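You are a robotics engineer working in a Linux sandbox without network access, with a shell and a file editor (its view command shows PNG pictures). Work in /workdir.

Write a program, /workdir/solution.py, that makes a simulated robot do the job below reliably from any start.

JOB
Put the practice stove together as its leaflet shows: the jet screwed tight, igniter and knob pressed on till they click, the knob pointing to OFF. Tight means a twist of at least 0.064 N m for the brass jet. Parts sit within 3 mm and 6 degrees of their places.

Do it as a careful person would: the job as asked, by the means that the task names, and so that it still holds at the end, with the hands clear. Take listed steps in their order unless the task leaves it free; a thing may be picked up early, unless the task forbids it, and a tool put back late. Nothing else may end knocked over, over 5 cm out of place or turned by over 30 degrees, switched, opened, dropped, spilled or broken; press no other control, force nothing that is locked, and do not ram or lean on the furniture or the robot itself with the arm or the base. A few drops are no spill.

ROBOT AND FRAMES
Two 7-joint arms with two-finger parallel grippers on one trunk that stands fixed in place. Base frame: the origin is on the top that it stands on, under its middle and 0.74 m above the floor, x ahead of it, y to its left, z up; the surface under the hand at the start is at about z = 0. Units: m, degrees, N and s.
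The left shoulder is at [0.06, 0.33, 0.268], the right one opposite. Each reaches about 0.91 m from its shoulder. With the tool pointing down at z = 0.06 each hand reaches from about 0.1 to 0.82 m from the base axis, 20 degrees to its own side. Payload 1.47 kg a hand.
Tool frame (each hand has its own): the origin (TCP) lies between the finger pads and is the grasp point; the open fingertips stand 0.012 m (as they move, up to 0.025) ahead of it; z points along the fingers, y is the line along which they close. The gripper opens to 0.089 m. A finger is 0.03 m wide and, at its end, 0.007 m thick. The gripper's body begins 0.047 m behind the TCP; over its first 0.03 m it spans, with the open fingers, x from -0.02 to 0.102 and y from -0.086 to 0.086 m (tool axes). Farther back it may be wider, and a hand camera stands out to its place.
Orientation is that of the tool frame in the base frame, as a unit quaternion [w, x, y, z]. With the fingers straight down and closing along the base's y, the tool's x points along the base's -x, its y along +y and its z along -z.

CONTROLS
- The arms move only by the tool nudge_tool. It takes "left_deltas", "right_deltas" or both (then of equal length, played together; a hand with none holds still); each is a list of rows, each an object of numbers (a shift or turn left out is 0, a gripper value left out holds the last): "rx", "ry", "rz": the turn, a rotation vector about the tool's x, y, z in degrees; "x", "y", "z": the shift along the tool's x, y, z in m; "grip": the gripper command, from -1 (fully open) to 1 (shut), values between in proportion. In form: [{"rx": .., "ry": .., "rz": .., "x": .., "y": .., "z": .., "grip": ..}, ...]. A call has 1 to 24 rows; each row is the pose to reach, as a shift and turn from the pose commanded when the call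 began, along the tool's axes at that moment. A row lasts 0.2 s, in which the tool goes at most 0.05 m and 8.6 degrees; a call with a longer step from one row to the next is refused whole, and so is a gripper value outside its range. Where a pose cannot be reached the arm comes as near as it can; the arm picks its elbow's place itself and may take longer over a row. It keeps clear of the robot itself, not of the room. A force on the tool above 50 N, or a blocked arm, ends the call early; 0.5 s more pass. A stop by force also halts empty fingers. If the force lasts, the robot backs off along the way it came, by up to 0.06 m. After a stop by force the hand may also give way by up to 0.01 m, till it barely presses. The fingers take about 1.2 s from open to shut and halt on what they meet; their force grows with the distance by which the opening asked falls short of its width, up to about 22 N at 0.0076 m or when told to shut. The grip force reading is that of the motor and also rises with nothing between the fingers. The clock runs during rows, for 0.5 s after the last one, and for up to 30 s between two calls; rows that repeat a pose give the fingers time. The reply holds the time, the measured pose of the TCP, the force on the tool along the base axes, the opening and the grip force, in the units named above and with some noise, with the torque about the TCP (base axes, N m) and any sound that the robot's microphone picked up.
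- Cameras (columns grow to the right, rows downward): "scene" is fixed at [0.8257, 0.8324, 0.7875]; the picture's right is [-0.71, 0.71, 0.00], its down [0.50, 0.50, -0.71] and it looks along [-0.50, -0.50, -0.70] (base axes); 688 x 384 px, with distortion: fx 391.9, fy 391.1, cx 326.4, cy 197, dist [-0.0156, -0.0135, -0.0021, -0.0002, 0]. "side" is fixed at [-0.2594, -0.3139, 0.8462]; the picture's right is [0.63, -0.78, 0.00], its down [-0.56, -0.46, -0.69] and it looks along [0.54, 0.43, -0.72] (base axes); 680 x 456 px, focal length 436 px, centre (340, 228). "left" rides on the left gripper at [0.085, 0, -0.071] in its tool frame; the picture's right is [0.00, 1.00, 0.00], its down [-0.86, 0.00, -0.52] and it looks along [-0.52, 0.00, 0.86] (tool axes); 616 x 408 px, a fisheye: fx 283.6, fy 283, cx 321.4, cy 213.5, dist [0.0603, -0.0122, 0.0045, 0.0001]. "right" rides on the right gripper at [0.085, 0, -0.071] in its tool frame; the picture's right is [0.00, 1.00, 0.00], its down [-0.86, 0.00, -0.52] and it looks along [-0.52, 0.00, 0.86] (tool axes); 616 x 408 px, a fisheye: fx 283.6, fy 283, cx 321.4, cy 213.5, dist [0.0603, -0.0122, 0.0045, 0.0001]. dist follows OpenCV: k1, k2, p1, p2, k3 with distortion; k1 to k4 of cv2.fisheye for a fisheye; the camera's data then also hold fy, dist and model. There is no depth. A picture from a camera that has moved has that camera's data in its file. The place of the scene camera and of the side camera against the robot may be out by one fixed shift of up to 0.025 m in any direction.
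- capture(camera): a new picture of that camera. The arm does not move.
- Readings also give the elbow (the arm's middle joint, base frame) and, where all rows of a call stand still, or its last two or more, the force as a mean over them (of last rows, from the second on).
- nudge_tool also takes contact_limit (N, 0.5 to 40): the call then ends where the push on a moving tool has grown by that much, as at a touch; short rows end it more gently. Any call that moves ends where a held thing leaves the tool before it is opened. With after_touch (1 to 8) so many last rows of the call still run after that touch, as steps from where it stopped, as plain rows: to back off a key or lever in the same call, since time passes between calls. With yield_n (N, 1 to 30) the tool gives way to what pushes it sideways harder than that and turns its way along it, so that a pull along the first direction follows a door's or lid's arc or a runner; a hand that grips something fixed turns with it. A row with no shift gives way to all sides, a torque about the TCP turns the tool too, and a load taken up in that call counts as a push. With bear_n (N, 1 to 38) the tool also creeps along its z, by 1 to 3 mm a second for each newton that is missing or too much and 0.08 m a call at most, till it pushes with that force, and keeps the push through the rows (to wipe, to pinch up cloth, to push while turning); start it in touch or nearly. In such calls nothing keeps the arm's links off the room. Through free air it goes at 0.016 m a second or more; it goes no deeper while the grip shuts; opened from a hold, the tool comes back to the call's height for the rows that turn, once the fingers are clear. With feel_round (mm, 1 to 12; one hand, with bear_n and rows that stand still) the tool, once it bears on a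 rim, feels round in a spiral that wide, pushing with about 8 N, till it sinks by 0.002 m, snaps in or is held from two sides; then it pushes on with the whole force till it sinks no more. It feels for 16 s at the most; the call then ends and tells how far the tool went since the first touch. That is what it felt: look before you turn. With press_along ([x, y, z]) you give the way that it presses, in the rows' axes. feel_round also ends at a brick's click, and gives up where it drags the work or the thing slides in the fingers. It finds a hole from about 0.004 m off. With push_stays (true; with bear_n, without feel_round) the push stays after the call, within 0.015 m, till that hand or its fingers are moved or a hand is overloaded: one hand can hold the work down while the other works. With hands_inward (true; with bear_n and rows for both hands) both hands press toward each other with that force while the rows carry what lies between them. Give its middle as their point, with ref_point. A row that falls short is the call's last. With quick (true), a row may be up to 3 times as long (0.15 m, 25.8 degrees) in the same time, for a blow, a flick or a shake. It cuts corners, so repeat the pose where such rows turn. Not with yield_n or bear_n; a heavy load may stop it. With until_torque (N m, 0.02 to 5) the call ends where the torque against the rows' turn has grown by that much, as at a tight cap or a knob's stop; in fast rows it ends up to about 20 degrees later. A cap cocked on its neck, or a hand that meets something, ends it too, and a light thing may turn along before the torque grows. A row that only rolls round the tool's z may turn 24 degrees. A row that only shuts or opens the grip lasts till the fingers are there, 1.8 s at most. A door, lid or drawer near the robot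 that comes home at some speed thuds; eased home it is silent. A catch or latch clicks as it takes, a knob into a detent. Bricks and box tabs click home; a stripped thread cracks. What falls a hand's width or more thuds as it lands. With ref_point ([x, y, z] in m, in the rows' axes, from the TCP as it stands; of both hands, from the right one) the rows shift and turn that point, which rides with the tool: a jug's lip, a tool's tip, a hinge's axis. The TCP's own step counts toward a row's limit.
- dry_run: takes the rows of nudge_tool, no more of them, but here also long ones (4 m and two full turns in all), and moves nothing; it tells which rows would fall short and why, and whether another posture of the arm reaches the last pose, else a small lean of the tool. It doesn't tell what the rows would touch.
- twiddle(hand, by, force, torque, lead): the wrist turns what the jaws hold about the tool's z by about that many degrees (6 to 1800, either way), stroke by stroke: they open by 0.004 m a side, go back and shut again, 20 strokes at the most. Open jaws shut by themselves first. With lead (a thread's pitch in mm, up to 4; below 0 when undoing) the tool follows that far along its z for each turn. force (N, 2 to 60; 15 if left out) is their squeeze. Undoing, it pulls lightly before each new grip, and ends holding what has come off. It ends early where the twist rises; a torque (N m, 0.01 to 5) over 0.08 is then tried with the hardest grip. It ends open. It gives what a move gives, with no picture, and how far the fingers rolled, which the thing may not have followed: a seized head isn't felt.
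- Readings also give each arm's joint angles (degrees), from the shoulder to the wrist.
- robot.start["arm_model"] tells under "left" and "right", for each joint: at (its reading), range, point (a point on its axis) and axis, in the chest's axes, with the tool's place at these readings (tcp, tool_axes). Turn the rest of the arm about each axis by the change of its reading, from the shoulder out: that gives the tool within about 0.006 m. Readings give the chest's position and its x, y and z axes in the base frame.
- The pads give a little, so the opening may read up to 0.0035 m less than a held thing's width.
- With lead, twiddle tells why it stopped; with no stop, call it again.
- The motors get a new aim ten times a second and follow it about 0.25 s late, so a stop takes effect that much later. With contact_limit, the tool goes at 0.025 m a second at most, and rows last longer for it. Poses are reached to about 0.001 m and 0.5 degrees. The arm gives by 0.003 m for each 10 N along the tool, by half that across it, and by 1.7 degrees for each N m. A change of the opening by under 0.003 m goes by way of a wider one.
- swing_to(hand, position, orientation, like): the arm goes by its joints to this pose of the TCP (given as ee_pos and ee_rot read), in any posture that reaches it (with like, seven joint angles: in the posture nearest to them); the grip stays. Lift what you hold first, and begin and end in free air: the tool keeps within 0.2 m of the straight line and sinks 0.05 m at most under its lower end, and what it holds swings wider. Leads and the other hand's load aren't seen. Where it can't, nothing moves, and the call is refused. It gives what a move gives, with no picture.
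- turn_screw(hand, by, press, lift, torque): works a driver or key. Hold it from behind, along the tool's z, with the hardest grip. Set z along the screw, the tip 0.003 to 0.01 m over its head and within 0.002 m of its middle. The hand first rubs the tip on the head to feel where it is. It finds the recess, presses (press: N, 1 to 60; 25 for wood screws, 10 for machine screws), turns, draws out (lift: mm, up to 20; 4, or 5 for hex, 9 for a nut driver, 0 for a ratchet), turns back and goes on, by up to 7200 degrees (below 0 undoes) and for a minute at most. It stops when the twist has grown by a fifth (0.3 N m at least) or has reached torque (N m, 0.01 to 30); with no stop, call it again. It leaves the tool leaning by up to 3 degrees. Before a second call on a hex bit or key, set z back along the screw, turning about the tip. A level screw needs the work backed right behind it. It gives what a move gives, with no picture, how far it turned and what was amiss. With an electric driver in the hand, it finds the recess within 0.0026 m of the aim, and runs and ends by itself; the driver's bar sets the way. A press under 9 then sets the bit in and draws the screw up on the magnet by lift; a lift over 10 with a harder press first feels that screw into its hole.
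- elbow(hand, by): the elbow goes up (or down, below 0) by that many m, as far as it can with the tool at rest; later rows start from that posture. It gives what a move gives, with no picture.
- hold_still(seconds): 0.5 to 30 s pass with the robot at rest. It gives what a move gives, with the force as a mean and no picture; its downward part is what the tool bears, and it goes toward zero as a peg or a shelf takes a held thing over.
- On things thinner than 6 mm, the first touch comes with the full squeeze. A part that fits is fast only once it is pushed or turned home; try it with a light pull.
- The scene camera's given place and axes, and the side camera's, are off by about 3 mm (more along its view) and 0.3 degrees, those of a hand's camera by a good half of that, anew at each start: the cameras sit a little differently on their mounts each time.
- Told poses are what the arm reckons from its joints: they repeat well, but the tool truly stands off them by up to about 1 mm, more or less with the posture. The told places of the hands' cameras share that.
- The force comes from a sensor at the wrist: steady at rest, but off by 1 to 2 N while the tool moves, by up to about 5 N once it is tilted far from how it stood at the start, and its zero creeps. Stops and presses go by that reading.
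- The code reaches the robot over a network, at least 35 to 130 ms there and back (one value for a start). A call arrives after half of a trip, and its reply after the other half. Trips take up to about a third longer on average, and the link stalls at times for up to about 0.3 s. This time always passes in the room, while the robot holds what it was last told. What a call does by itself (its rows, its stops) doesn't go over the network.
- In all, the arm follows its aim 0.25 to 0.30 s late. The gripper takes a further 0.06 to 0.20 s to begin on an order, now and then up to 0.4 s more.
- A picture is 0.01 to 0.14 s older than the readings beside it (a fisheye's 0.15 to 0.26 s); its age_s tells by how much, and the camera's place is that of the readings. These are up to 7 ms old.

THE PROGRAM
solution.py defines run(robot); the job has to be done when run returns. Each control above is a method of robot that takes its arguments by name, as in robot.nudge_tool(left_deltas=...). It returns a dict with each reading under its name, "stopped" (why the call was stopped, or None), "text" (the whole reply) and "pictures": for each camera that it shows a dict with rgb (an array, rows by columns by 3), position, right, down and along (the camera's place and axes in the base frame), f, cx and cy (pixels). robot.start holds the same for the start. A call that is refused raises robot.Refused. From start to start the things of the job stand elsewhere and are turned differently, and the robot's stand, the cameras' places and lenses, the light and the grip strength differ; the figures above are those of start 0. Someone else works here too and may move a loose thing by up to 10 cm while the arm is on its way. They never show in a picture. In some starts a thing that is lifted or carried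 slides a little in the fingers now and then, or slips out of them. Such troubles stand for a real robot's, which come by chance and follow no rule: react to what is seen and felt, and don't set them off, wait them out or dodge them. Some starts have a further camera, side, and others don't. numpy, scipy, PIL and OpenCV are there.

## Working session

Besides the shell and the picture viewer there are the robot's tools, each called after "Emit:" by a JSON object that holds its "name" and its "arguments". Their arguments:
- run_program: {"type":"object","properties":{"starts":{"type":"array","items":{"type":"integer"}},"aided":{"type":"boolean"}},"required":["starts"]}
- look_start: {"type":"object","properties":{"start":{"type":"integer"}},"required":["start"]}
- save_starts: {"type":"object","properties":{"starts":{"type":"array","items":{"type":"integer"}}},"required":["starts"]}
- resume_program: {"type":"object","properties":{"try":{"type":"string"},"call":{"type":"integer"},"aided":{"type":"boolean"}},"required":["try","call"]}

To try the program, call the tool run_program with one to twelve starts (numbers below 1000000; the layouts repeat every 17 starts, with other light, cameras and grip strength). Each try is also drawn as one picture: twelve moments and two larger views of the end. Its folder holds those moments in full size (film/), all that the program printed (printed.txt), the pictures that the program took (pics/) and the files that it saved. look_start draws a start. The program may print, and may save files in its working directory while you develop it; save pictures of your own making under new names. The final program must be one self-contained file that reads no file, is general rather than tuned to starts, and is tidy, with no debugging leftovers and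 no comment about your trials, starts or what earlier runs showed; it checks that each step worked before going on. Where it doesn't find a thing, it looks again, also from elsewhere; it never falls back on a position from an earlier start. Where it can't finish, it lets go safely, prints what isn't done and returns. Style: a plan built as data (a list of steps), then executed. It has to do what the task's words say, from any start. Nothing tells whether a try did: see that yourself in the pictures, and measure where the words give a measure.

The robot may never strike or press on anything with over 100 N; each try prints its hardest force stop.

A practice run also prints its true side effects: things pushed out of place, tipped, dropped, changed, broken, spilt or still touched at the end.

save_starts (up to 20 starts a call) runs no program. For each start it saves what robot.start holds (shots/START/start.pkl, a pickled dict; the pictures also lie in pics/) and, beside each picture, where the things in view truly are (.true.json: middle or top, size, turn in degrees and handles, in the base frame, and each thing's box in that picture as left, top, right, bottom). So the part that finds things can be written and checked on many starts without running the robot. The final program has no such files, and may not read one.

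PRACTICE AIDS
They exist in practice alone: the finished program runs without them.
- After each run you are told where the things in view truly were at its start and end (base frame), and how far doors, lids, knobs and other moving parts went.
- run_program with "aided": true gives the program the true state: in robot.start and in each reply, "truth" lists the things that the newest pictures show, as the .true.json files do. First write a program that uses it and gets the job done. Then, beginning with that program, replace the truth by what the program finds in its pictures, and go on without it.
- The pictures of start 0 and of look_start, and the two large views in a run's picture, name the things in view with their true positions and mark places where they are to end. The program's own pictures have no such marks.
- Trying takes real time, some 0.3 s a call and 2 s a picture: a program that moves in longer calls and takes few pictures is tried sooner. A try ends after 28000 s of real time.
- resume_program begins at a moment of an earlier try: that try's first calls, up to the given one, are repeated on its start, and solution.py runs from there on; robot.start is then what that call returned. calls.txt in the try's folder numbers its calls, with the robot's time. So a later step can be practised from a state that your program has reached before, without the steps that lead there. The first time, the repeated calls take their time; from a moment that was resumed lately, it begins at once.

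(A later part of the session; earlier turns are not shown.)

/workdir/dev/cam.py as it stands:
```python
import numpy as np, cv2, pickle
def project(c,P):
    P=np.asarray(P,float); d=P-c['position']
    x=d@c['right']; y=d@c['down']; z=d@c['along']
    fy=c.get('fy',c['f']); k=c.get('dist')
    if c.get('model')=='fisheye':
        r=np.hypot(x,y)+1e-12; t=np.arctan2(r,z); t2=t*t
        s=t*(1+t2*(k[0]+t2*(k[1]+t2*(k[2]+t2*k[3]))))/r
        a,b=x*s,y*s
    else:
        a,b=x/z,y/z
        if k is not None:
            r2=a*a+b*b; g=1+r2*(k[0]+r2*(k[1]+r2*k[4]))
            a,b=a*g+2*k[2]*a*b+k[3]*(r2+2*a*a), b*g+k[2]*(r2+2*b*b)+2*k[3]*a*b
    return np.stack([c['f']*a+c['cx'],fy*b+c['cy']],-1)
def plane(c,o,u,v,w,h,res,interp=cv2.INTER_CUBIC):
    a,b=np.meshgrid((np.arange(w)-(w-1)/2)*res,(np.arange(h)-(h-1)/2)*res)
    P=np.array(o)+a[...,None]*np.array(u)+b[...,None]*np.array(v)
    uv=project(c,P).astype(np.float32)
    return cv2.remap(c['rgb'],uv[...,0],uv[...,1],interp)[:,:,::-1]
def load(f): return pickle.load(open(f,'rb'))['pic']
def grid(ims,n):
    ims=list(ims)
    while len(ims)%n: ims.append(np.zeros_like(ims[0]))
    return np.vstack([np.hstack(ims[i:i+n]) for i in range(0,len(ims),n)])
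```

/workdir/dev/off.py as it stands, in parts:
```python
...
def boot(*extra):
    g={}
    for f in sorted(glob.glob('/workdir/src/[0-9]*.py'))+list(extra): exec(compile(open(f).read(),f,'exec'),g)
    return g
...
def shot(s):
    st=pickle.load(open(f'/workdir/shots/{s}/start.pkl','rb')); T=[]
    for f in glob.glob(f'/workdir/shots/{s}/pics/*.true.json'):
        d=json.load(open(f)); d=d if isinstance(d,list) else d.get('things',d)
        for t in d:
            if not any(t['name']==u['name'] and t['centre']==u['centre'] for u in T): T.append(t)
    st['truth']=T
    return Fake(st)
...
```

```bash
cd /workdir; cat src/50_things.py dev/off.py dev/x_common.py dev/x_asm.py dev/build.sh
```

```text
# ---------------------------------------------------------------- the things (measures in mm)

MM = 0.001


def turned(*profile, tone=None, x=0.0, y=0.0, count=48, **how):
    return Piece(MM * lathe(*profile, x=x, y=y, count=count), tone, **how)


def rim(radius, height, tone):
    return turned((radius, height), tone=tone, solid=False)


def slab(xs, ys, zs, tone=None, **how):
    return Piece(MM * box(xs, ys, zs), tone, **how)


def prism(corners, ys, tone=None):
    """A flat piece with these (x, z) corners."""
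    return Piece(MM * np.array([(x, y, z) for x, z in corners for y in ys], float), tone)


def placed(pose, pieces, **changes):
    return [replace(piece, points=apply(pose, piece.points), **changes) for piece in pieces]


# The stove's frame lies on its top at the burner's middle; x runs from the spindle toward the OFF mark.
STOVE_HEIGHT = 0.07
STOVE_TOP = ((-0.112, 0.112), (-0.196, 0.112))
SOCKETS = [upright(yaw=45 + 90 * number) @ upright(0.112, yaw=180) for number in range(4)]
SOCKET = slab((-14.35, 14.35), (-8.35, 8.35), (0, 23.4), "dark", lowest=0.004)
STOVE_MARKS = [*(placed(socket, [SOCKET])[0] for socket in SOCKETS),
               Piece(MM * np.array([(21.5, -150, 0), (29, -146, 0), (29, -154, 0)]), "red")]

SHAPES = {
    "igniter": [turned((6.5, 0), (6.5, 12), (4.5, 26), (3, 28), tone="any")],
    "jet": [Piece(MM * np.vstack([apply(upright(yaw=30), lathe((8.08, 0), (8.08, 10), count=6)), lathe((4, 16))]), "brass")],
    "drip": [rim(88.7, 13, "any"), rim(65.5, 2.5, "any")],
    "cup": [turned((44, 0), (44, 24)), rim(44, 24, "any"), rim(37, 24, "any"), rim(13.5, 36, "light"), rim(9.8, 36, "dark"),
            slab((40, 58), (9, 12), (0, 10), "any"), slab((40, 58), (-12, -9), (0, 10), "any")],
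    "flame": [rim(46, 17.7, "any"), rim(30, 17.7, "any")],
    "cover": [turned((48, 7), (48, 9.6), tone="dark"), rim(25, 11, "any")],
    "crown": [rim(19.8, 22, "any"), rim(12.3, 22, "any")],
    "cap": [turned((21.5, 6), (21.5, 10), (18, 13), tone="dark")],
    "knob": [turned((18, 0), (18, 8), tone="red"), slab((-19, 19), (-6, 6), (8, 27), "red")],
    "prong": [prism([(-10.5, 0), (10.5, 0), (10.5, 74), (-10.5, 74)], (-4, 4), "dark"), prism([(-10, 60), (72, 66), (72, 74), (-10, 74)], (-5, 5), "dark")],
}


import pickle,glob,json,sys,os,time
def boot(*extra):
    g={}
    for f in sorted(glob.glob('/workdir/src/[0-9]*.py'))+list(extra): exec(compile(open(f).read(),f,'exec'),g)
    return g
class Fake:
    class Refused(Exception): pass
    def __init__(s,start): s.start=start
def shot(s):
    st=pickle.load(open(f'/workdir/shots/{s}/start.pkl','rb')); T=[]
    for f in glob.glob(f'/workdir/shots/{s}/pics/*.true.json'):
        d=json.load(open(f)); d=d if isinstance(d,list) else d.get('things',d)
        for t in d:
            if not any(t['name']==u['name'] and t['centre']==u['centre'] for u in T): T.append(t)
    st['truth']=T
    return Fake(st)
class Run:
    def __init__(s,g,run):
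        s.g=g; s.dir='/workdir/runs/'+run
        n=int(run.split('start')[1])
        s.robot=Fake(pickle.load(open(s.dir+'/start.pkl','rb'))) if os.path.exists(s.dir+'/start.pkl') else shot(n%17)
        s.rig=g['Rig'](s.robot)
    def has(s,f): return os.path.exists(f'{s.dir}/{f}.pkl')
    def view(s,f):
        d=pickle.load(open(f'{s.dir}/{f}.pkl','rb')); s.rig.now.update(d['r'])
        arm=[a for a in s.rig.arms if a.name==d['arm']][0]
        v=s.g['View'](d['pic'],arm); v.raw=d['pic']['rgb']; v.r=d['r']; v.tag=f
        return v
def overlay(g,v,pieces,pose,size=300,hidden=None,pad=30,full=False,gain=1.3,text=''):
    import cv2,numpy as np
    S=4; im=cv2.convertScaleAbs(cv2.resize(np.ascontiguousarray(v.raw[:,:,::-1]),None,fx=S,fy=S,interpolation=cv2.INTER_CUBIC),alpha=gain)
    T=np.linalg.inv(v.pose)@pose
    P,n,e,st=g['edge_samples'](v,pieces,T,v.blind() if hidden is None else hidden,2)
    U=v.pixels(g['apply'](T,P)); ok=(np.abs(((U-e)*n).sum(1))<0.8)&(st>0.024)
    U=(U+.5)*S
    for u,o in zip(U,ok): cv2.circle(im,tuple(u.astype(int)),2 if full else 1,(255,255,0) if o else (0,0,255),-1)
    if full: return cv2.resize(im,(size,int(size*408/616)),interpolation=cv2.INTER_AREA)
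    if not len(U): U=(v.project(pose[:3,3])[None]+.5)*S
    mid=(U.min(0)+U.max(0))/2; sz=int((U.max(0)-U.min(0)).max()+pad*2)
    im=cv2.resize(cv2.getRectSubPix(im,(sz,sz),tuple(map(float,mid))),(size,size),interpolation=cv2.INTER_AREA)
    cv2.putText(im,text or v.tag,(3,12),0,0.4,(0,255,255),1)
    return im
NAMES={'igniter':'spark igniter','jet':'brass jet','drip':'drip ring','cup':'burner cup','flame':'brass flame ring','cover':'flame ring cover','crown':'brass crown','cap':'crown cap','knob':'stove knob','prong':'pan prong'}
def tpose(g,t):
    up=g['upright']; n=t['name']; p=up(*t['centre'][:2],t['centre'][2]-t['size'][2]/2,t['yaw'])
    if n=='burner cup': p=p@up(0,-0.007,0,90)
    if n=='stove knob': p=p@up(yaw=90)
    if n=='pan prong': p=p@up(0.031,0,0,180)
    if n=='practice stove': p=up(t['centre'][0],t['centre'][1]+.0555,.07)
    return p
def true_near(g,v,key):
    import numpy as np
    c=[t for t in v.r['truth'] if t['name']==NAMES[key.rstrip('0123')]]
    if not c: return None
    return tpose(g,min(c,key=lambda t:np.linalg.norm(np.array(t['centre'])-v.tool[:3,3])))
def calibrate(g,r):
    import numpy as np
    inv=np.linalg.inv; nudged=g['nudged']
    S=tpose(g,[t for t in r.robot.start['truth'] if t['name']=='practice stove'][0])
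    V0=[r.view(f'{k}_done') for k in NAMES if r.has(f'{k}_done') and k!='knob']
    for a in r.rig.arms:
        V=[v for v in V0 if v.arm is a]
        if not V: continue
        ch,sup,n=g['solve_outlines'](V,g['STOVE_MARKS'],lambda c:[inv(v.told@nudged(c[6:]))@S@nudged(c) for v in V],[.0007,.0007,1e-5,.1,.1,.2,.002,.002,.002,.2,.2,.2],10)
        a.mount_error=nudged(ch[6:]); a.calibrated=True; a.S=S@nudged(ch)
    return S
import pickle,time
np.set_printoptions(precision=4,suppress=True,linewidth=200)
def save(tag,arm,v):
    pickle.dump(dict(pic=v.picture,r={k:x for k,x in arm.rig.now.items() if k!='pictures'},arm=arm.name),open(tag+'.pkl','wb'))
def truth_world(rig):
    T={}
    for t in rig.now['truth']:
        n=t['name']
        while n in T: n+='+'
        p=upright(*t['centre'][:2],0,t['yaw']); sx,sy,sz=t['size']
        if n=='burner cup': p=p@upright(0,-0.007,0,90)
        if n=='practice stove': p=p@upright(-0.056,0,0.07,90)
        T[n]=p
        if n=='stove leaflet':
            p=p@upright(0,-0.0965,0,90)
            rig.solids[n]=[Solid.block(p@frame((0,0,0),spin((0,27,0))),(0,0.15),(-0.21,0.21),(0,0.3))]
        elif n=='practice stove': rig.solids[n]=[Solid.block(p,(-.112,.112),(-.196,.112),(-.07,0))]
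        elif sx==sy or n=='burner cup': rig.solids[n]=[Solid.drum(p,sx/2,sz)]
        else: rig.solids[n]=[Solid.block(p,(-sx/2,sx/2),(-sy/2,sy/2),t['foot_top_z'])]
    return T
def rise(rig):
    rows={a.name+'_deltas':[dict(z=-float(max(0,0.36-a.pose[2,3]))*k/3) for k in(1,2,3)] for a in rig.arms}
    rig.call('nudge_tool',**rows)
PARTS={ # truth name, radial, width, tip height, radius, height, start height on stove, place yaws
 'igniter':('spark igniter',0,.013,.008,.007,.034,(0.053,0,.02)),
 'jet':('brass jet',0,.014,.003,.008,.016,(0,0,.014)),
 'drip':('drip ring',.087,.004,.005,.089,.014,(0,0,.04)),
 'cup':('burner cup',0,.0265,.018,.05,.036,(0,0,.045)),
 'flame':('brass flame ring',.0365,.019,.009,.046,.018,(0,0,.05)),
 'cover':('flame ring cover',.034,.028,.005,.048,.011,(0,0,.055)),
 'crown':('brass crown',0,.04,.014,.02,.022,(0,0,.055)),
 'cap':('crown cap',0,.043,.005,.022,.013,(0,0,.07)),
 'knob':('stove knob',0,.012,.013,.019,.027,(0,-.15,.02)),
}
for k in range(4): PARTS['prong%d'%k]=('pan prong',0,.01,.056,.01,.076,(.112*np.cos(np.radians(45+90*k)),.112*np.sin(np.radians(45+90*k)),.035))
LOG=open('log.txt','w')
def log(*a): print(*a,file=LOG,flush=True)
def tpose(t):
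    n=t['name']; p=upright(*t['centre'][:2],t['foot_top_z'][0],t['yaw'])
    if n=='burner cup': p=p@upright(0,-0.007,0,90)
    if n=='stove knob': p=p@upright(yaw=90)
    if n=='pan prong': p=p@upright(0.030,0,0,180)
    return p
def truth(rig,name,near):
    c=[t for t in rig.now['truth'] if t['name']==name]
    if not c: return None
    return min(c,key=lambda t:norm(np.array(t['centre'])-near))
def grips(key):
    n,r,w,h,R,H,g=PARTS[key]; z=h+fingertip(w)
    if r: return [upright(yaw=a)@tool_pose((r,0,z),s) for a in range(0,360,30) for s in(90,-90)]
    if key=='jet': return [tool_pose((0,0,z),a+90) for a in range(0,360,60)]
    if key=='knob': return [tool_pose((0,0,z),a) for a in (0,180)]
    if key=='cup': return [tool_pose((0,0,z),a) for a in range(0,360,30)]
    if key.startswith('prong'): return [tool_pose((0.008,0,z),a) for a in (0,180)]
    return [tool_pose((0,0,z),a) for a in range(0,360,30)]
def goals(key,grip):
    n,r,w,h,R,H,g=PARTS[key]
    if key in('cup','knob'): return [upright(*g)]
    if key.startswith('prong'): return [upright(*g,225+90*int(key[-1]))]
    if r:
        a=np.degrees(np.arctan2(grip[1,3],grip[0,3]))
        return [upright(*g,b-a) for b in(90,180,270)]
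    return [upright(*g,b) for b in range(0,360,30)]
def tell(arm,S,grip,what,r):
    p=inv(S)@arm.pose@inv(grip)
    log('   ',what,'part at',(p[:3,3]*1000).round(1),'F',arm.reading('force'),'T',arm.reading('torque'),'open',arm.opening,'|',(r['stopped'] or '')[:70],'|',[l[:80] for l in r['text'].split('\n') if not l.startswith(('left','right','chest','clock','truth','stopped','head'))][:4])
def do(rig,T,key):
    n,r,w,h,R,H,g=PARTS[key]; S=T['practice stove']
    tn=n+'+'*int(key[-1]) if key.startswith('prong') else n
    P=T0[tn]; best=[]
    obs=rig.obstacles([tn,'prong holder'] if 'prong' in key else [tn])
    for arm in rig.arms:
        G=grips(key); seen=set()
        for c,i,q in arm.options([P@x for x in G],arm.tool_balls(w+.014,NO_BALLS),obs,0.08):
            if i in seen or len(seen)>3: continue
            seen.add(i); go=goals(key,G[i])
            o=arm.options([S@x@G[i] for x in go],arm.tool_balls(w+.014,NO_BALLS),obs,0.06,q[5])
            if o: best.append((c+o[0][0],arm,G[i],go[o[0][1]]))
    if not best: raise Trouble(key+' no plan')
    c,arm,grip,goal=min(best,key=lambda b:b[0])
    log(key,arm.name,'cost %.2f'%c,'clock',rig.now['clock'])
    arm.set_opening(w+.014)
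    sol=rig.solids.pop(tn); hold=rig.solids.pop('prong holder'); arm.other.park(); o=arm.options([P@grip],arm.tool_balls(),rig.obstacles(),0.08); rig.solids[tn]=sol; rig.solids['prong holder']=hold
    if not any(arm.travel(q) for c,i,q in o[:4]): raise Trouble('no way')
    save(key+'_pre',arm,arm.look()); t=truth(rig,n,P[:3,3]+(0,0,H/2))
    if t and apart(tpose(t),P)>0.003: log('moved!'); T0[tn]=tpose(t); return do(rig,T,key)
    arm.move(moved(P@grip,0.02*UP)); arm.settle(P@grip); save(key+'_down',arm,arm.look())
    t=truth(rig,n,P[:3,3]+(0,0,H/2))
    if t and apart(tpose(t),P)>0.003:
        log('moved!'); T0[tn]=tpose(t); arm.move(moved(arm.pose,0.1*UP)); rig.solids[tn]=[Solid.drum(tpose(t),R,H)]; return do(rig,T,key)
    arm.nudge([{'grip':1}]); log('   opening',arm.opening); rig.solids.pop(tn); arm.held_width=arm.opening
    arm.move(moved(P@grip,0.08*UP),step=0.01)
    save(key+'_held',arm,arm.look())
    arm.load=np.c_[apply(inv(grip),circle(max(R-.01,0),H/2,count=12)),np.full(12,0.015)]
    if arm.go_to_any([moved(S@goal@grip,0.04*UP)]) is None: raise Trouble('no way 2')
    save(key+'_over',arm,arm.look())
    arm.settle(S@goal@grip); save(key+'_near',arm,arm.look())
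    t=truth(rig,n,arm.pose[:3,3])
    if t: log('   truth near',(inv(S)@tpose(t))[:3,3]*1000,t['yaw'],t['tilt'],'aim',goal[:3,3]*1000)
    log('   F0',arm.force())
    if t and r:
        e=(S@goal)[:3,3]-np.array(t['centre']); e[2]=0; grip=inv(S@goal)@moved(S@goal@grip,e); arm.settle(S@goal@grip)
    an=np.radians(137*len(key)+rig.now['clock']*50); off=0.0028*np.array([np.cos(an),np.sin(an),0]); arm.settle(moved(arm.pose,off)); log('   off',off*1000)
    low={'cover':0.0315,'crown':0.028}.get(key,-0.004)
    rep=arm.nudge(arm.rows_to(moved(arm.pose,-(g[2]-low)*UP),0.0025),contact_limit=3); tell(arm,S,grip,'touch',rep)
    save(key+'_touch',arm,arm.look())
    if rep['stopped']:
        rep=arm.nudge([{}]*2,bear_n=8 if key in('igniter','knob') else 5,feel_round=5); tell(arm,S,grip,'feel',rep); log('      ',rep['stopped'])
    save(key+'_in',arm,arm.look())
    arm.held_width=None
    if key=='jet':
        for k in range(6):
            rep=rig.call('twiddle',hand=arm.name,by=720,lead=1.25,torque=TQ); tell(arm,S,grip,'twiddle',rep)
            arm.look(); t=truth(rig,n,arm.pose[:3,3]); log('   ',t)
            if rep['stopped'] or 'rose' in rep['text'] or 'twist' in rep['text']: break
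    arm.set_opening(w+(.006 if r else .012)); arm.load=NO_BALLS
    arm.move(moved(arm.pose,0.06*UP),step=0.01)
    arm.set_opening(0.089)
    save(key+'_done',arm,arm.look())
    t=truth(rig,n,apply(S,g))
    if t: log('   truth done',(inv(S)@tpose(t))[:3,3]*1000,t['yaw'],t['tilt'],t['foot_top_z'])
    if 'prong' in key: rig.solids[key]=[Solid.block(S@goal,(-.012,.073),(-.005,.005),(-.035,.045))]
    else: rig.solids[key]=[Solid.drum(S@upright(*g[:2]),min(R,.05),{'igniter':.034,'jet':.016,'drip':.01,'cup':.036,'knob':.027}.get(key,0.04))]
    return True
T0={}; TQ=0.15
def run(robot):
    rig=Rig(robot); T=truth_world(rig)
    for t in rig.now['truth']:
        n=t['name']
        while n in T0: n+='+'
        T0[n]=tpose(t)
    rise(rig)
    for key in ['igniter','jet','drip','cup','flame','cover','crown','cap','prong0','prong1','prong2','prong3','knob']:
        try:
            do(rig,T,key)
        except Trouble as e: log('trouble',e); break
    for a in rig.arms: a.held_width=None; a.park()
#!/bin/bash
# usage: build.sh extra files...
cd /workdir; cat src/[0-9]*.py "$@" > solution.py; python3 -c "import ast;ast.parse(open('/workdir/solution.py').read())"
```

```bash
cd /workdir; cat dev/x_survey.py; cat dev/s1.py; ls runs; ls runs/010_start17; cat runs/010_start17/calls.txt | head -60
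```

```text
def run(robot):
    rig=Rig(robot); T=truth_world(rig); sol=rig.solids
    pickle.dump(dict(robot.start),open('start.pkl','wb'))
    rise(rig)
    for arm in rig.arms:
        rig.solids={'unknown':[Solid.block(upright(),(0.4,1),(-1,1),(0,0.28))]}
        for k,(x,y) in enumerate([(0.2,0.52),(0.5,0.42),(0.46,0.12),(0.2,0.1)]):
            z=0.46 if x>0.3 else 0.42
            p=arm.go_to_any([camera_aimed(np.array([x,y*arm.side,0]),z,yaw,31) for yaw in range(0,360,30)])
            save(f'sv_{arm.name}{k}',arm,arm.look())
        rig.solids=sol
        c=T['practice stove'][:3,3]; b=np.degrees(np.arctan2(*(c-arm.chain.shoulder)[1::-1]))
        for k,(dy,h,w) in enumerate([(-110,0.14,0.089),(0,0.14,0.04),(110,0.14,0.01),(110,0.06,0.089)]):
            arm.set_opening(w)
            p=arm.go_to_any([tool_pose(c+h*UP,b+180+dy)])
            save(f'cal_{arm.name}{k}',arm,arm.look())
        arm.move(moved(arm.pose,0.2*UP),step=0.04)
import sys,pickle,cv2,numpy as np
from cam import *
s=sys.argv[1]
ims=[load(f'/workdir/runs/010_start{s}/sv_{a}{k}.pkl')['rgb'][:,:,::-1] for k in range(4) for a in ('left','right')]
cv2.imwrite('/workdir/v/sv.png',grid(ims,2))
st=pickle.load(open(f'/workdir/runs/010_start{s}/start.pkl','rb'))
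for t in st['truth']: print(t)
print({k:(v if k!='rgb' else v.shape) for k,v in load(f'/workdir/runs/010_start{s}/sv_left0.pkl').items()})
print(st.keys())
002_start4
003_start4
004_start4
005_start4
006_start1
007_start10
008_start10
009_start10
010_start17
010_start18
010_start19
010_start20
010_start21
010_start22
010_start23
010_start24
010_start25
010_start27
010_start28
010_start31
011_start13
011_start16
011_start9
012_start16
012_start5
012_start6
012_start9
013_start9
014_start9
015_start15
015_start16
015_start5
015_start9
cal_left0.pkl
cal_left1.pkl
cal_left2.pkl
cal_left3.pkl
cal_right0.pkl
cal_right1.pkl
cal_right2.pkl
cal_right3.pkl
calls.txt
film
film.png
pics
printed.txt
solution.py
start.pkl
sv_left0.pkl
sv_left1.pkl
sv_left2.pkl
sv_left3.pkl
sv_right0.pkl
sv_right1.pkl
sv_right2.pkl
sv_right3.pkl
1 1.4 s nudge_tool
2 3.6 s swing_to
3 5.0 s swing_to
4 6.8 s swing_to
5 8.6 s swing_to
6 10.4 s swing_to
7 11.4 s hold_still
8 11.5 s capture
9 12.9 s swing_to
10 14.2 s swing_to
11 15.2 s hold_still
12 15.3 s capture
13 16.9 s swing_to
14 17.9 s hold_still
15 18.0 s capture
16 19.3 s swing_to
17 20.6 s swing_to
18 21.6 s hold_still
19 21.6 s capture
20 22.4 s nudge_tool
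21 25.3 s swing_to
22 26.3 s hold_still
23 26.4 s capture
24 28.0 s nudge_tool
25 30.9 s swing_to
26 32.0 s hold_still
27 32.0 s capture
28 33.4 s nudge_tool
29 36.4 s swing_to
30 37.5 s hold_still
31 37.5 s capture
32 39.5 s nudge_tool
33 40.6 s swing_to
34 41.7 s hold_still
35 41.7 s capture
36 43.3 s nudge_tool
37 46.1 s swing_to
38 48.8 s swing_to
39 51.0 s swing_to
40 52.0 s hold_still
41 52.1 s capture
42 53.5 s swing_to
43 54.6 s hold_still
44 54.7 s capture
45 56.1 s swing_to
46 57.5 s swing_to
47 58.5 s hold_still
48 58.6 s capture
49 59.9 s swing_to
50 61.1 s swing_to
51 62.2 s hold_still
52 62.3 s capture
53 63.1 s nudge_tool
54 64.6 s swing_to
55 66.2 s swing_to
56 67.8 s swing_to
57 68.9 s hold_still
58 68.9 s capture
59 70.3 s nudge_tool
60 73.3 s swing_to
```

View /workdir/start0/pics/000_scene.png

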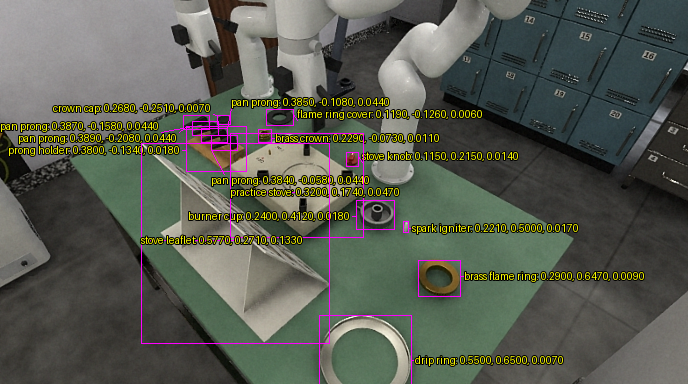

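```bash
cd /workdir/dev; python3 s1.py 17 | cut -c1-260; python3 - <<'E'
from off import *
import numpy as np
g=boot()
rows={}
for s in range(17):
    st=shot(s).start
    for t in st['truth']: rows.setdefault(t['name'],[]).append((s,*t['centre'][:2],t['yaw']))
for n,r in rows.items():
    r=np.array(r); print(n,len(r),'x',r[:,1].min(),r[:,1].max(),'y',r[:,2].min(),r[:,2].max(),'yaw',r[:,3].min(),r[:,3].max())
for n in ('practice stove','stove leaflet','prong holder'): print(n,np.array(rows[n]).round(2).tolist())
E
```

```text
{'name': 'drip ring', 'centre': [0.55, 0.65, 0.007], 'size': [0.178, 0.178, 0.014], 'yaw': -21.0, 'tilt': 0, 'foot_top_z': [0.0, 0.014]}
{'name': 'burner cup', 'centre': [0.24, 0.412, 0.018], 'size': [0.088, 0.102, 0.036], 'yaw': -177.0, 'tilt': 0, 'foot_top_z': [0.0, 0.036]}
{'name': 'brass flame ring', 'centre': [0.29, 0.647, 0.009], 'size': [0.092, 0.092, 0.018], 'yaw': 143.0, 'tilt': 0, 'foot_top_z': [0.0, 0.018]}
{'name': 'flame ring cover', 'centre': [0.119, -0.126, 0.006], 'size': [0.096, 0.096, 0.011], 'yaw': -128.0, 'tilt': 0, 'foot_top_z': [0.0, 0.011]}
{'name': 'brass crown', 'centre': [0.229, -0.073, 0.011], 'size': [0.04, 0.04, 0.022], 'yaw': -16.0, 'tilt': 0, 'foot_top_z': [0.0, 0.022]}
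{'name': 'crown cap', 'centre': [0.268, -0.251, 0.007], 'size': [0.043, 0.043, 0.013], 'yaw': 71.0, 'tilt': 0, 'foot_top_z': [0.0, 0.013]}
{'name': 'pan prong', 'centre': [0.384, -0.058, 0.044], 'size': [0.083, 0.01, 0.074], 'yaw': -178.0, 'tilt': 1, 'foot_top_z': [0.006, 0.082]}
{'name': 'pan prong', 'centre': [0.385, -0.108, 0.044], 'size': [0.083, 0.01, 0.074], 'yaw': -178.0, 'tilt': 1, 'foot_top_z': [0.006, 0.082]}
{'name': 'pan prong', 'centre': [0.387, -0.158, 0.044], 'size': [0.083, 0.01, 0.074], 'yaw': -178.0, 'tilt': 1, 'foot_top_z': [0.006, 0.082]}
{'name': 'pan prong', 'centre': [0.389, -0.208, 0.044], 'size': [0.083, 0.01, 0.074], 'yaw': -178.0, 'tilt': 1, 'foot_top_z': [0.006, 0.082]}
{'name': 'brass jet', 'centre': [0.165, 0.201, 0.008], 'size': [0.014, 0.016, 0.016], 'yaw': -98.0, 'tilt': 0, 'foot_top_z': [0.0, 0.016]}
{'name': 'spark igniter', 'centre': [0.221, 0.5, 0.017], 'size': [0.013, 0.013, 0.034], 'yaw': 177.0, 'tilt': 0, 'foot_top_z': [0.0, 0.034]}
{'name': 'stove knob', 'centre': [0.115, 0.215, 0.014], 'size': [0.038, 0.036, 0.027], 'yaw': 119.0, 'tilt': 0, 'foot_top_z': [0.0, 0.027]}
{'name': 'practice stove', 'centre': [0.32, 0.174, 0.047], 'size': [0.335, 0.224, 0.094], 'yaw': -90.0, 'tilt': 0, 'foot_top_z': [0.0, 0.094]}
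{'name': 'stove leaflet', 'centre': [0.577, 0.271, 0.133], 'size': [0.42, 0.193, 0.265], 'yaw': -89.0, 'tilt': 0, 'foot_top_z': [0.0, 0.265]}
{'name': 'prong holder', 'centre': [0.38, -0.134, 0.018], 'size': [0.2, 0.09, 0.036], 'yaw': -88.0, 'tilt': 0, 'foot_top_z': [0.0, 0.036]}
{'position': array([0.201 , 0.5211, 0.4197]), 'right': array([ 0.8672, -0.4979,  0.0017]), 'down': array([-0.4979, -0.8672,  0.0026]), 'along': array([ 2.0e-04, -3.1e-03, -1.0e+00]), 'f': 283.6, 'cx': 321.4, 'cy': 213.5, 'fy': 283.0, 'dist': array([ 0.0603, -0
dict_keys(['stopped', 'text', 'clock', 'left_ee_pos', 'left_ee_rot', 'left_force', 'left_torque', 'left_opening', 'left_gripper_force', 'left_joint angles', 'left_elbow', 'right_ee_pos', 'right_ee_rot', 'right_force', 'right_torque', 'right_opening', 'right_gr
drip ring 17 x 0.398 0.577 y 0.375 0.65 yaw -164.0 176.0
burner cup 17 x 0.062 0.362 y 0.228 0.504 yaw -177.0 171.0
brass flame ring 17 x 0.124 0.337 y 0.412 0.647 yaw -159.0 176.0
flame ring cover 17 x 0.009 0.362 y -0.41 -0.068 yaw -147.0 119.0
brass crown 17 x 0.023 0.564 y -0.506 -0.012 yaw -163.0 158.0
crown cap 17 x 0.079 0.429 y -0.467 0.163 yaw -176.0 173.0
pan prong 68 x 0.384 0.592 y -0.431 -0.058 yaw -178.0 180.0
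brass jet 17 x -0.004 0.484 y -0.103 0.414 yaw -179.0 146.0
spark igniter 17 x 0.105 0.497 y -0.06 0.5 yaw -160.0 177.0
stove knob 17 x 0.057 0.41 y -0.407 0.215 yaw -175.0 178.0
practice stove 17 x 0.22 0.32 y -0.026 0.174 yaw -90.0 -90.0
prong holder 17 x 0.38 0.558 y -0.356 -0.134 yaw -102.0 -60.0
stove leaflet 17 x 0.504 0.64 y -0.017 0.271 yaw -92.0 -83.0
practice stove [[0.0, 0.32, 0.17, -90.0], [1.0, 0.22, 0.07, -90.0], [2.0, 0.32, 0.07, -90.0], [3.0, 0.32, 0.07, -90.0], [4.0, 0.32, 0.07, -90.0], [5.0, 0.32, 0.07, -90.0], [6.0, 0.32, 0.08, -90.0], [7.0, 0.32, -0.02, -90.0], [8.0, 0.27, 0.02, -90.0], [9.0, 0.32, 0.07, -90.0], [10.0, 0.32, -0.02, -90.0], [11.0, 0.32, 0.17, -90.0], [12.0, 0.32, -0.02, -90.0], [13.0, 0.32, 0.07, -90.0], [14.0, 0.32, -0.02, -90.0], [15.0, 0.32, 0.07, -90.0], [16.0, 0.32, -0.03, -90.0]]
stove leaflet [[0.0, 0.58, 0.27, -89.0], [1.0, 0.5, 0.09, -92.0], [2.0, 0.58, 0.1, -89.0], [3.0, 0.63, 0.1, -90.0], [4.0, 0.63, 0.1, -91.0], [5.0, 0.64, 0.13, -89.0], [6.0, 0.63, 0.1, -90.0], [7.0, 0.63, 0.0, -89.0], [8.0, 0.55, 0.05, -90.0], [9.0, 0.61, 0.11, -86.0], [10.0, 0.6, -0.02, -83.0], [11.0, 0.59, 0.23, -90.0], [12.0, 0.64, 0.03, -90.0], [13.0, 0.62, 0.1, -92.0], [14.0, 0.64, 0.02, -90.0], [15.0, 0.63, 0.1, -90.0], [16.0, 0.62, 0.0, -88.0]]
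prong holder [[0.0, 0.38, -0.13, -88.0], [1.0, 0.4, -0.27, -97.0], [2.0, 0.47, -0.23, -93.0], [3.0, 0.47, -0.24, -90.0], [4.0, 0.54, -0.24, -93.0], [5.0, 0.47, -0.24, -88.0], [6.0, 0.49, -0.23, -85.0], [7.0, 0.5, -0.34, -88.0], [8.0, 0.49, -0.3, -60.0], [9.0, 0.51, -0.25, -94.0], [10.0, 0.51, -0.36, -90.0], [11.0, 0.51, -0.14, -102.0], [12.0, 0.56, -0.34, -68.0], [13.0, 0.5, -0.25, -88.0], [14.0, 0.52, -0.33, -86.0], [15.0, 0.5, -0.25, -100.0], [16.0, 0.5, -0.33, -99.0]]
```

View /workdir/v/sv.png

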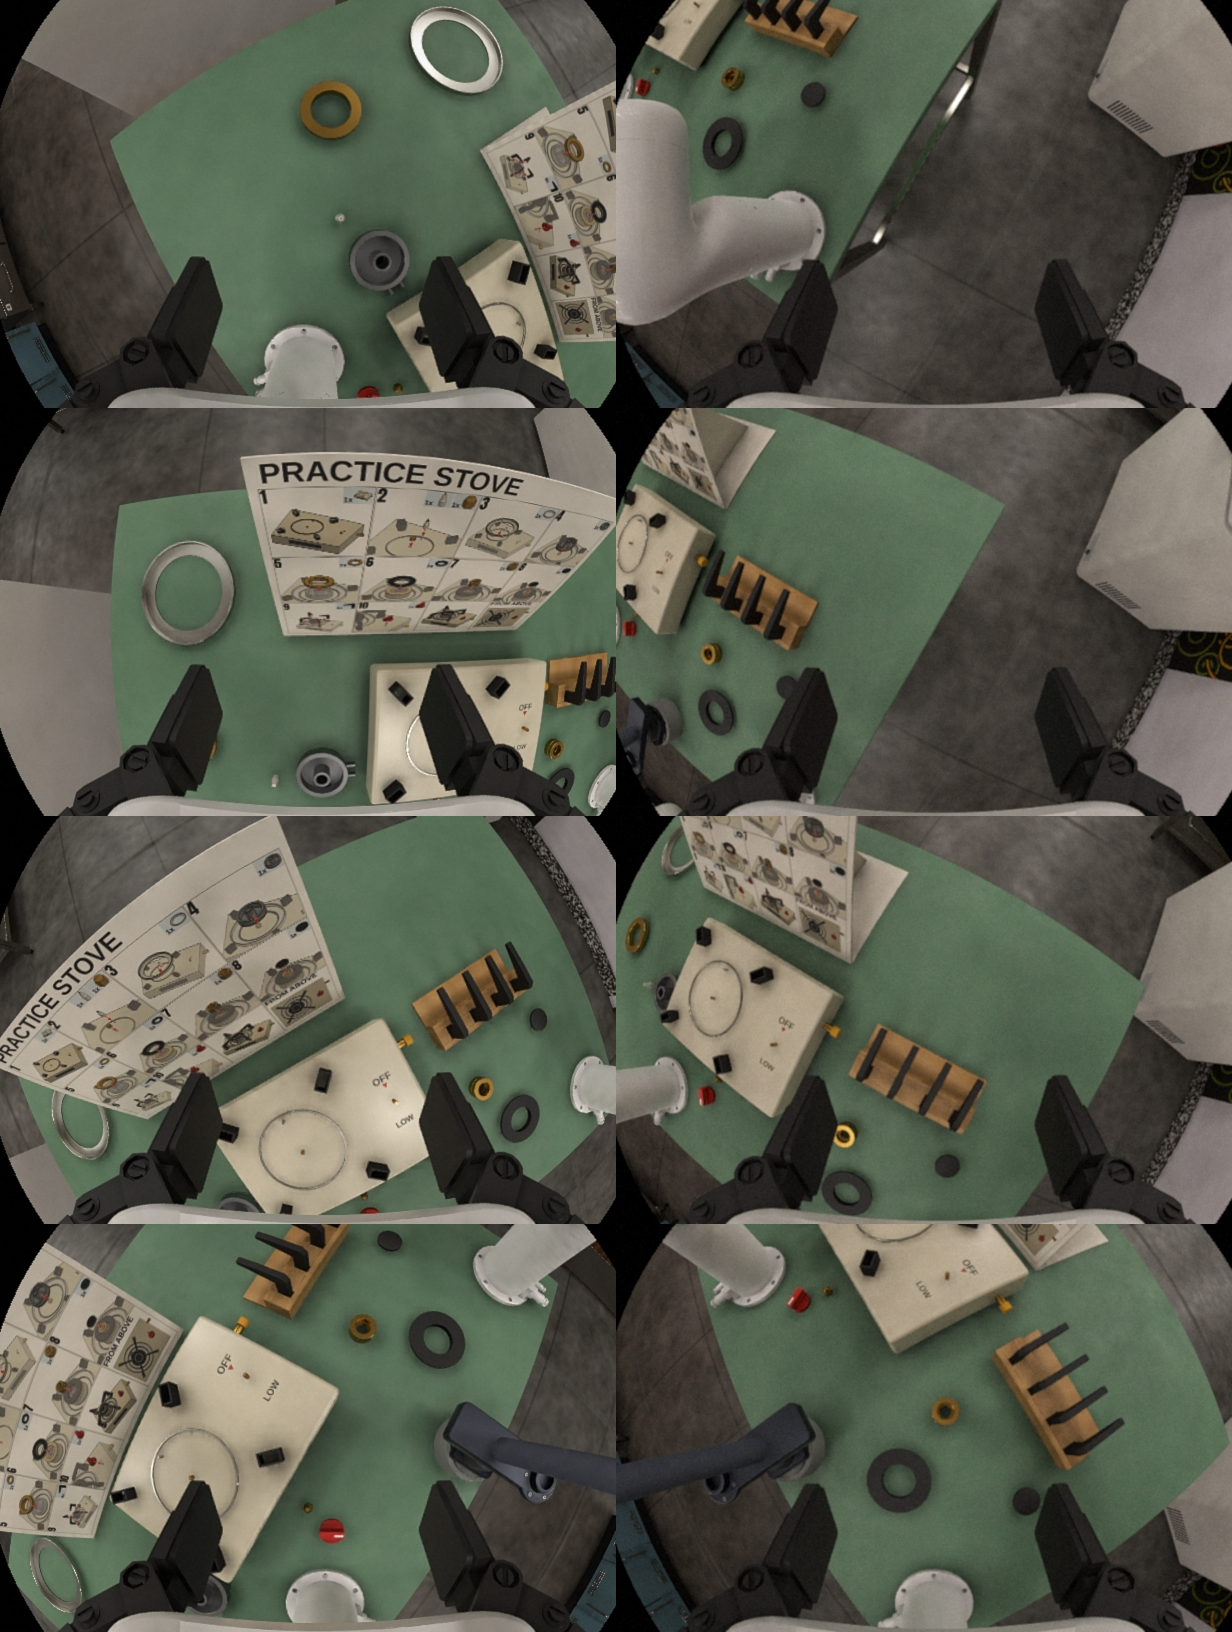

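```bash
cd /workdir; cat dev/p4.py | head -80; cat dev/p2.py; ls runs/015_start5 | tr '\n' ' '
```

```text
from dims import *
ims=[]
def go(key,model,d0,**kw):
    obs=gather(key,**kw); print(key,end=' '); d,P=solve_dims(model,d0,obs); ims.extend(show(model,d,obs,P))
go('igniter',lambda p:[turned((p.r,0),(p.r,p.h1),(p.r2,p.h2),tone='any')],dict(r=6.5,h1=16,r2=3.3,h2=28),stages=('pre','down','held','over','near'))
go('jet',lambda p:[Piece(MM*np.vstack([apply(upright(yaw=30),lathe((p.r,0),(p.r,p.h1),count=6)),lathe((p.r2,p.h2))]),'any'),rim(p.r2,p.h2,'light')],dict(r=8.08,h1=9,r2=3.3,h2=16))
go('knob',lambda p:[turned((p.r,0),(p.r,p.h1),tone='red'),prism([(-p.a,6),(p.a,6),(p.a,p.h3),(p.b,p.h2),(-p.b,p.h2),(-p.a,p.h3)],(-p.w,p.w),'red'),slab((p.m0,p.m1),(-p.mw,p.mw),(p.h2,),'light',solid=False)],dict(r=18.3,h1=7,a=19,b=17,h2=27,h3=25,w=6.3,m0=3,m1=15,mw=1.7))
go('cup',lambda p:[turned((p.r,0),(p.r,p.h)),rim(p.r,p.h,'any'),rim(p.ri,p.h,'any'),rim(p.t,p.th,'any'),rim(p.ti,p.th,'dark'),slab((40,p.fx),(p.f0,p.f1),(0,p.fh),'any'),slab((40,p.fx),(-p.f0,-p.f1),(0,p.fh),'any')],dict(r=44,h=24,ri=37,t=13.5,th=36,ti=9.8,fx=58,f0=9,f1=12,fh=10))
go('drip',lambda p:[rim(p.r,p.h,'any'),rim(p.ri,p.hi,'any')],dict(r=88.7,h=13,ri=65.5,hi=2.5))
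go('flame',lambda p:[rim(p.r,p.h,'any'),rim(p.ri,p.h,'any')],dict(r=46,h=18,ri=30))
cv2.imwrite('../v/sv.png',grid(ims,6)); ims=[]
go('cover',lambda p:[turned((p.r,p.h0),(p.r,p.h1),tone='any'),rim(p.ri,p.h,'any')],dict(r=48,h0=6,h1=9.6,ri=25,h=11))
go('crown',lambda p:[rim(p.r,p.h,'any'),rim(p.ri,p.h,'any'),turned((p.r0,0),(p.r,p.h),tone='any')],dict(r=19.8,h=22,ri=12.3,r0=19))
go('cap',lambda p:[turned((p.r,p.h0),(p.r,p.h1),(p.r2,13),tone='dark')],dict(r=21.5,h0=6,h1=10,r2=18))
def prong(p,low=0.):
    a=prism([(-p.a,0),(p.a,0),(p.a,p.H),(-p.b,p.H),(-p.a,p.h0)],(-p.w,p.w),'dark'); b=prism([(0,p.h1),(p.L,p.h2),(p.L,p.H),(0,p.H)],(-p.w,p.w),'dark'); a.lowest=low
    return [a,b]
obs=[]
for r in RUNS:
    for f in ['prong%d_%s'%(k,s) for k in range(4) for s in('pre','held','over','done')]+['knob_near','knob_done']:
        if not r.has(f): continue
        v=r.view(f)
        for t in v.r['truth']:
            if t['name']=='pan prong' and t['tilt']<5:
                P=upright(*t['centre'],t['yaw']+180)@frame((0,0,0),spin((0,t['tilt'],0)))@upright(-.031,0,-.037)
                if norm(v.project(apply(P,(.03,0,.06)))-(320,170))<170 and norm(P[:3,3]-v.pose[:3,3])<.25: obs.append((v,P,[.0007,.0007,.0005,.7,1,1],dict(low=0.032 if P[2,3]<.073 else -1)))
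d,P=solve_dims(prong,dict(a=10.5,b=8,H=74,h0=68,h1=56,h2=68,L=72,w=5),obs); ims.extend(show(prong,d,obs,P,18))
cv2.imwrite('../v/sv2.png',grid(ims,6))
from off import *
from cam import grid
g=boot(); globals().update(g); np.set_printoptions(precision=1,suppress=True,linewidth=200)
r=Run(g,sys.argv[1]); calibrate(g,r); ims=[]
for key in sys.argv[2:]:
    for st in('pre','down','held','near','done'):
        v=r.view(f'{key}_{st}'); P=true_near(g,v,key); sh=SHAPES[key.rstrip('0123')]
        f=fit([v],sh,P,[.001,.001,.0005,1,1,2],5); print(key,st,(inv(P)@f.pose)[:3,3]*1000,unspin((inv(P)@f.pose)[:3,:3]),'%.2f'%f.support,f.count)
        ims.append(overlay(g,v,sh,f.pose,330))
cv2.imwrite('../v/sv.png',grid(ims,5))
calls.txt cap_done.pkl cap_down.pkl cap_held.pkl cap_in.pkl cap_near.pkl cap_over.pkl cap_pre.pkl cap_touch.pkl cover_done.pkl cover_down.pkl cover_held.pkl cover_in.pkl cover_near.pkl cover_over.pkl cover_pre.pkl cover_touch.pkl crown_done.pkl crown_down.pkl crown_held.pkl crown_in.pkl crown_near.pkl crown_over.pkl crown_pre.pkl crown_touch.pkl cup_done.pkl cup_down.pkl cup_held.pkl cup_in.pkl cup_near.pkl cup_over.pkl cup_pre.pkl cup_touch.pkl drip_done.pkl drip_down.pkl drip_held.pkl drip_in.pkl drip_near.pkl drip_over.pkl drip_pre.pkl drip_touch.pkl film film.png flame_done.pkl flame_down.pkl flame_held.pkl flame_in.pkl flame_near.pkl flame_over.pkl flame_pre.pkl flame_touch.pkl igniter_done.pkl igniter_down.pkl igniter_held.pkl igniter_in.pkl igniter_near.pkl igniter_over.pkl igniter_pre.pkl igniter_touch.pkl jet_done.pkl jet_down.pkl jet_held.pkl jet_in.pkl jet_near.pkl jet_over.pkl jet_pre.pkl jet_touch.pkl log.txt pics printed.txt prong0_done.pkl prong0_down.pkl prong0_held.pkl prong0_in.pkl prong0_near.pkl prong0_over.pkl prong0_pre.pkl prong0_touch.pkl prong1_done.pkl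 prong1_down.pkl prong1_held.pkl prong1_in.pkl prong1_near.pkl prong1_over.pkl prong1_pre.pkl prong1_touch.pkl prong2_done.pkl prong2_down.pkl prong2_held.pkl prong2_in.pkl prong2_near.pkl prong2_over.pkl prong2_pre.pkl prong2_touch.pkl prong3_done.pkl prong3_down.pkl prong3_held.pkl prong3_in.pkl prong3_near.pkl prong3_over.pkl prong3_pre.pkl prong3_touch.pkl solution.py 
```

```bash
cd /workdir/dev; cat > sheet.py <<'E'
import sys,pickle,cv2,numpy as np
run=sys.argv[1]; tags=sys.argv[2].split(','); parts=sys.argv[3].split(',')
rows=[]
for p in parts:
    r=[]
    for t in tags:
        try:
            d=pickle.load(open(f'/workdir/runs/{run}/{p}_{t}.pkl','rb')); im=np.ascontiguousarray(d['pic']['rgb'][130:390,170:470,::-1])
        except Exception as e: im=np.zeros((260,300,3),np.uint8)
        im=cv2.convertScaleAbs(im,alpha=1.3); cv2.putText(im,p+'_'+t,(3,12),0,0.45,(0,255,255),1); r.append(im)
    rows.append(np.hstack(r))
cv2.imwrite('/workdir/v/sv.png',np.vstack(rows))
E
python3 sheet.py 015_start5 down,held,over,near,done igniter,jet,drip,cup,flame,cover
```

```text
(no output)
```

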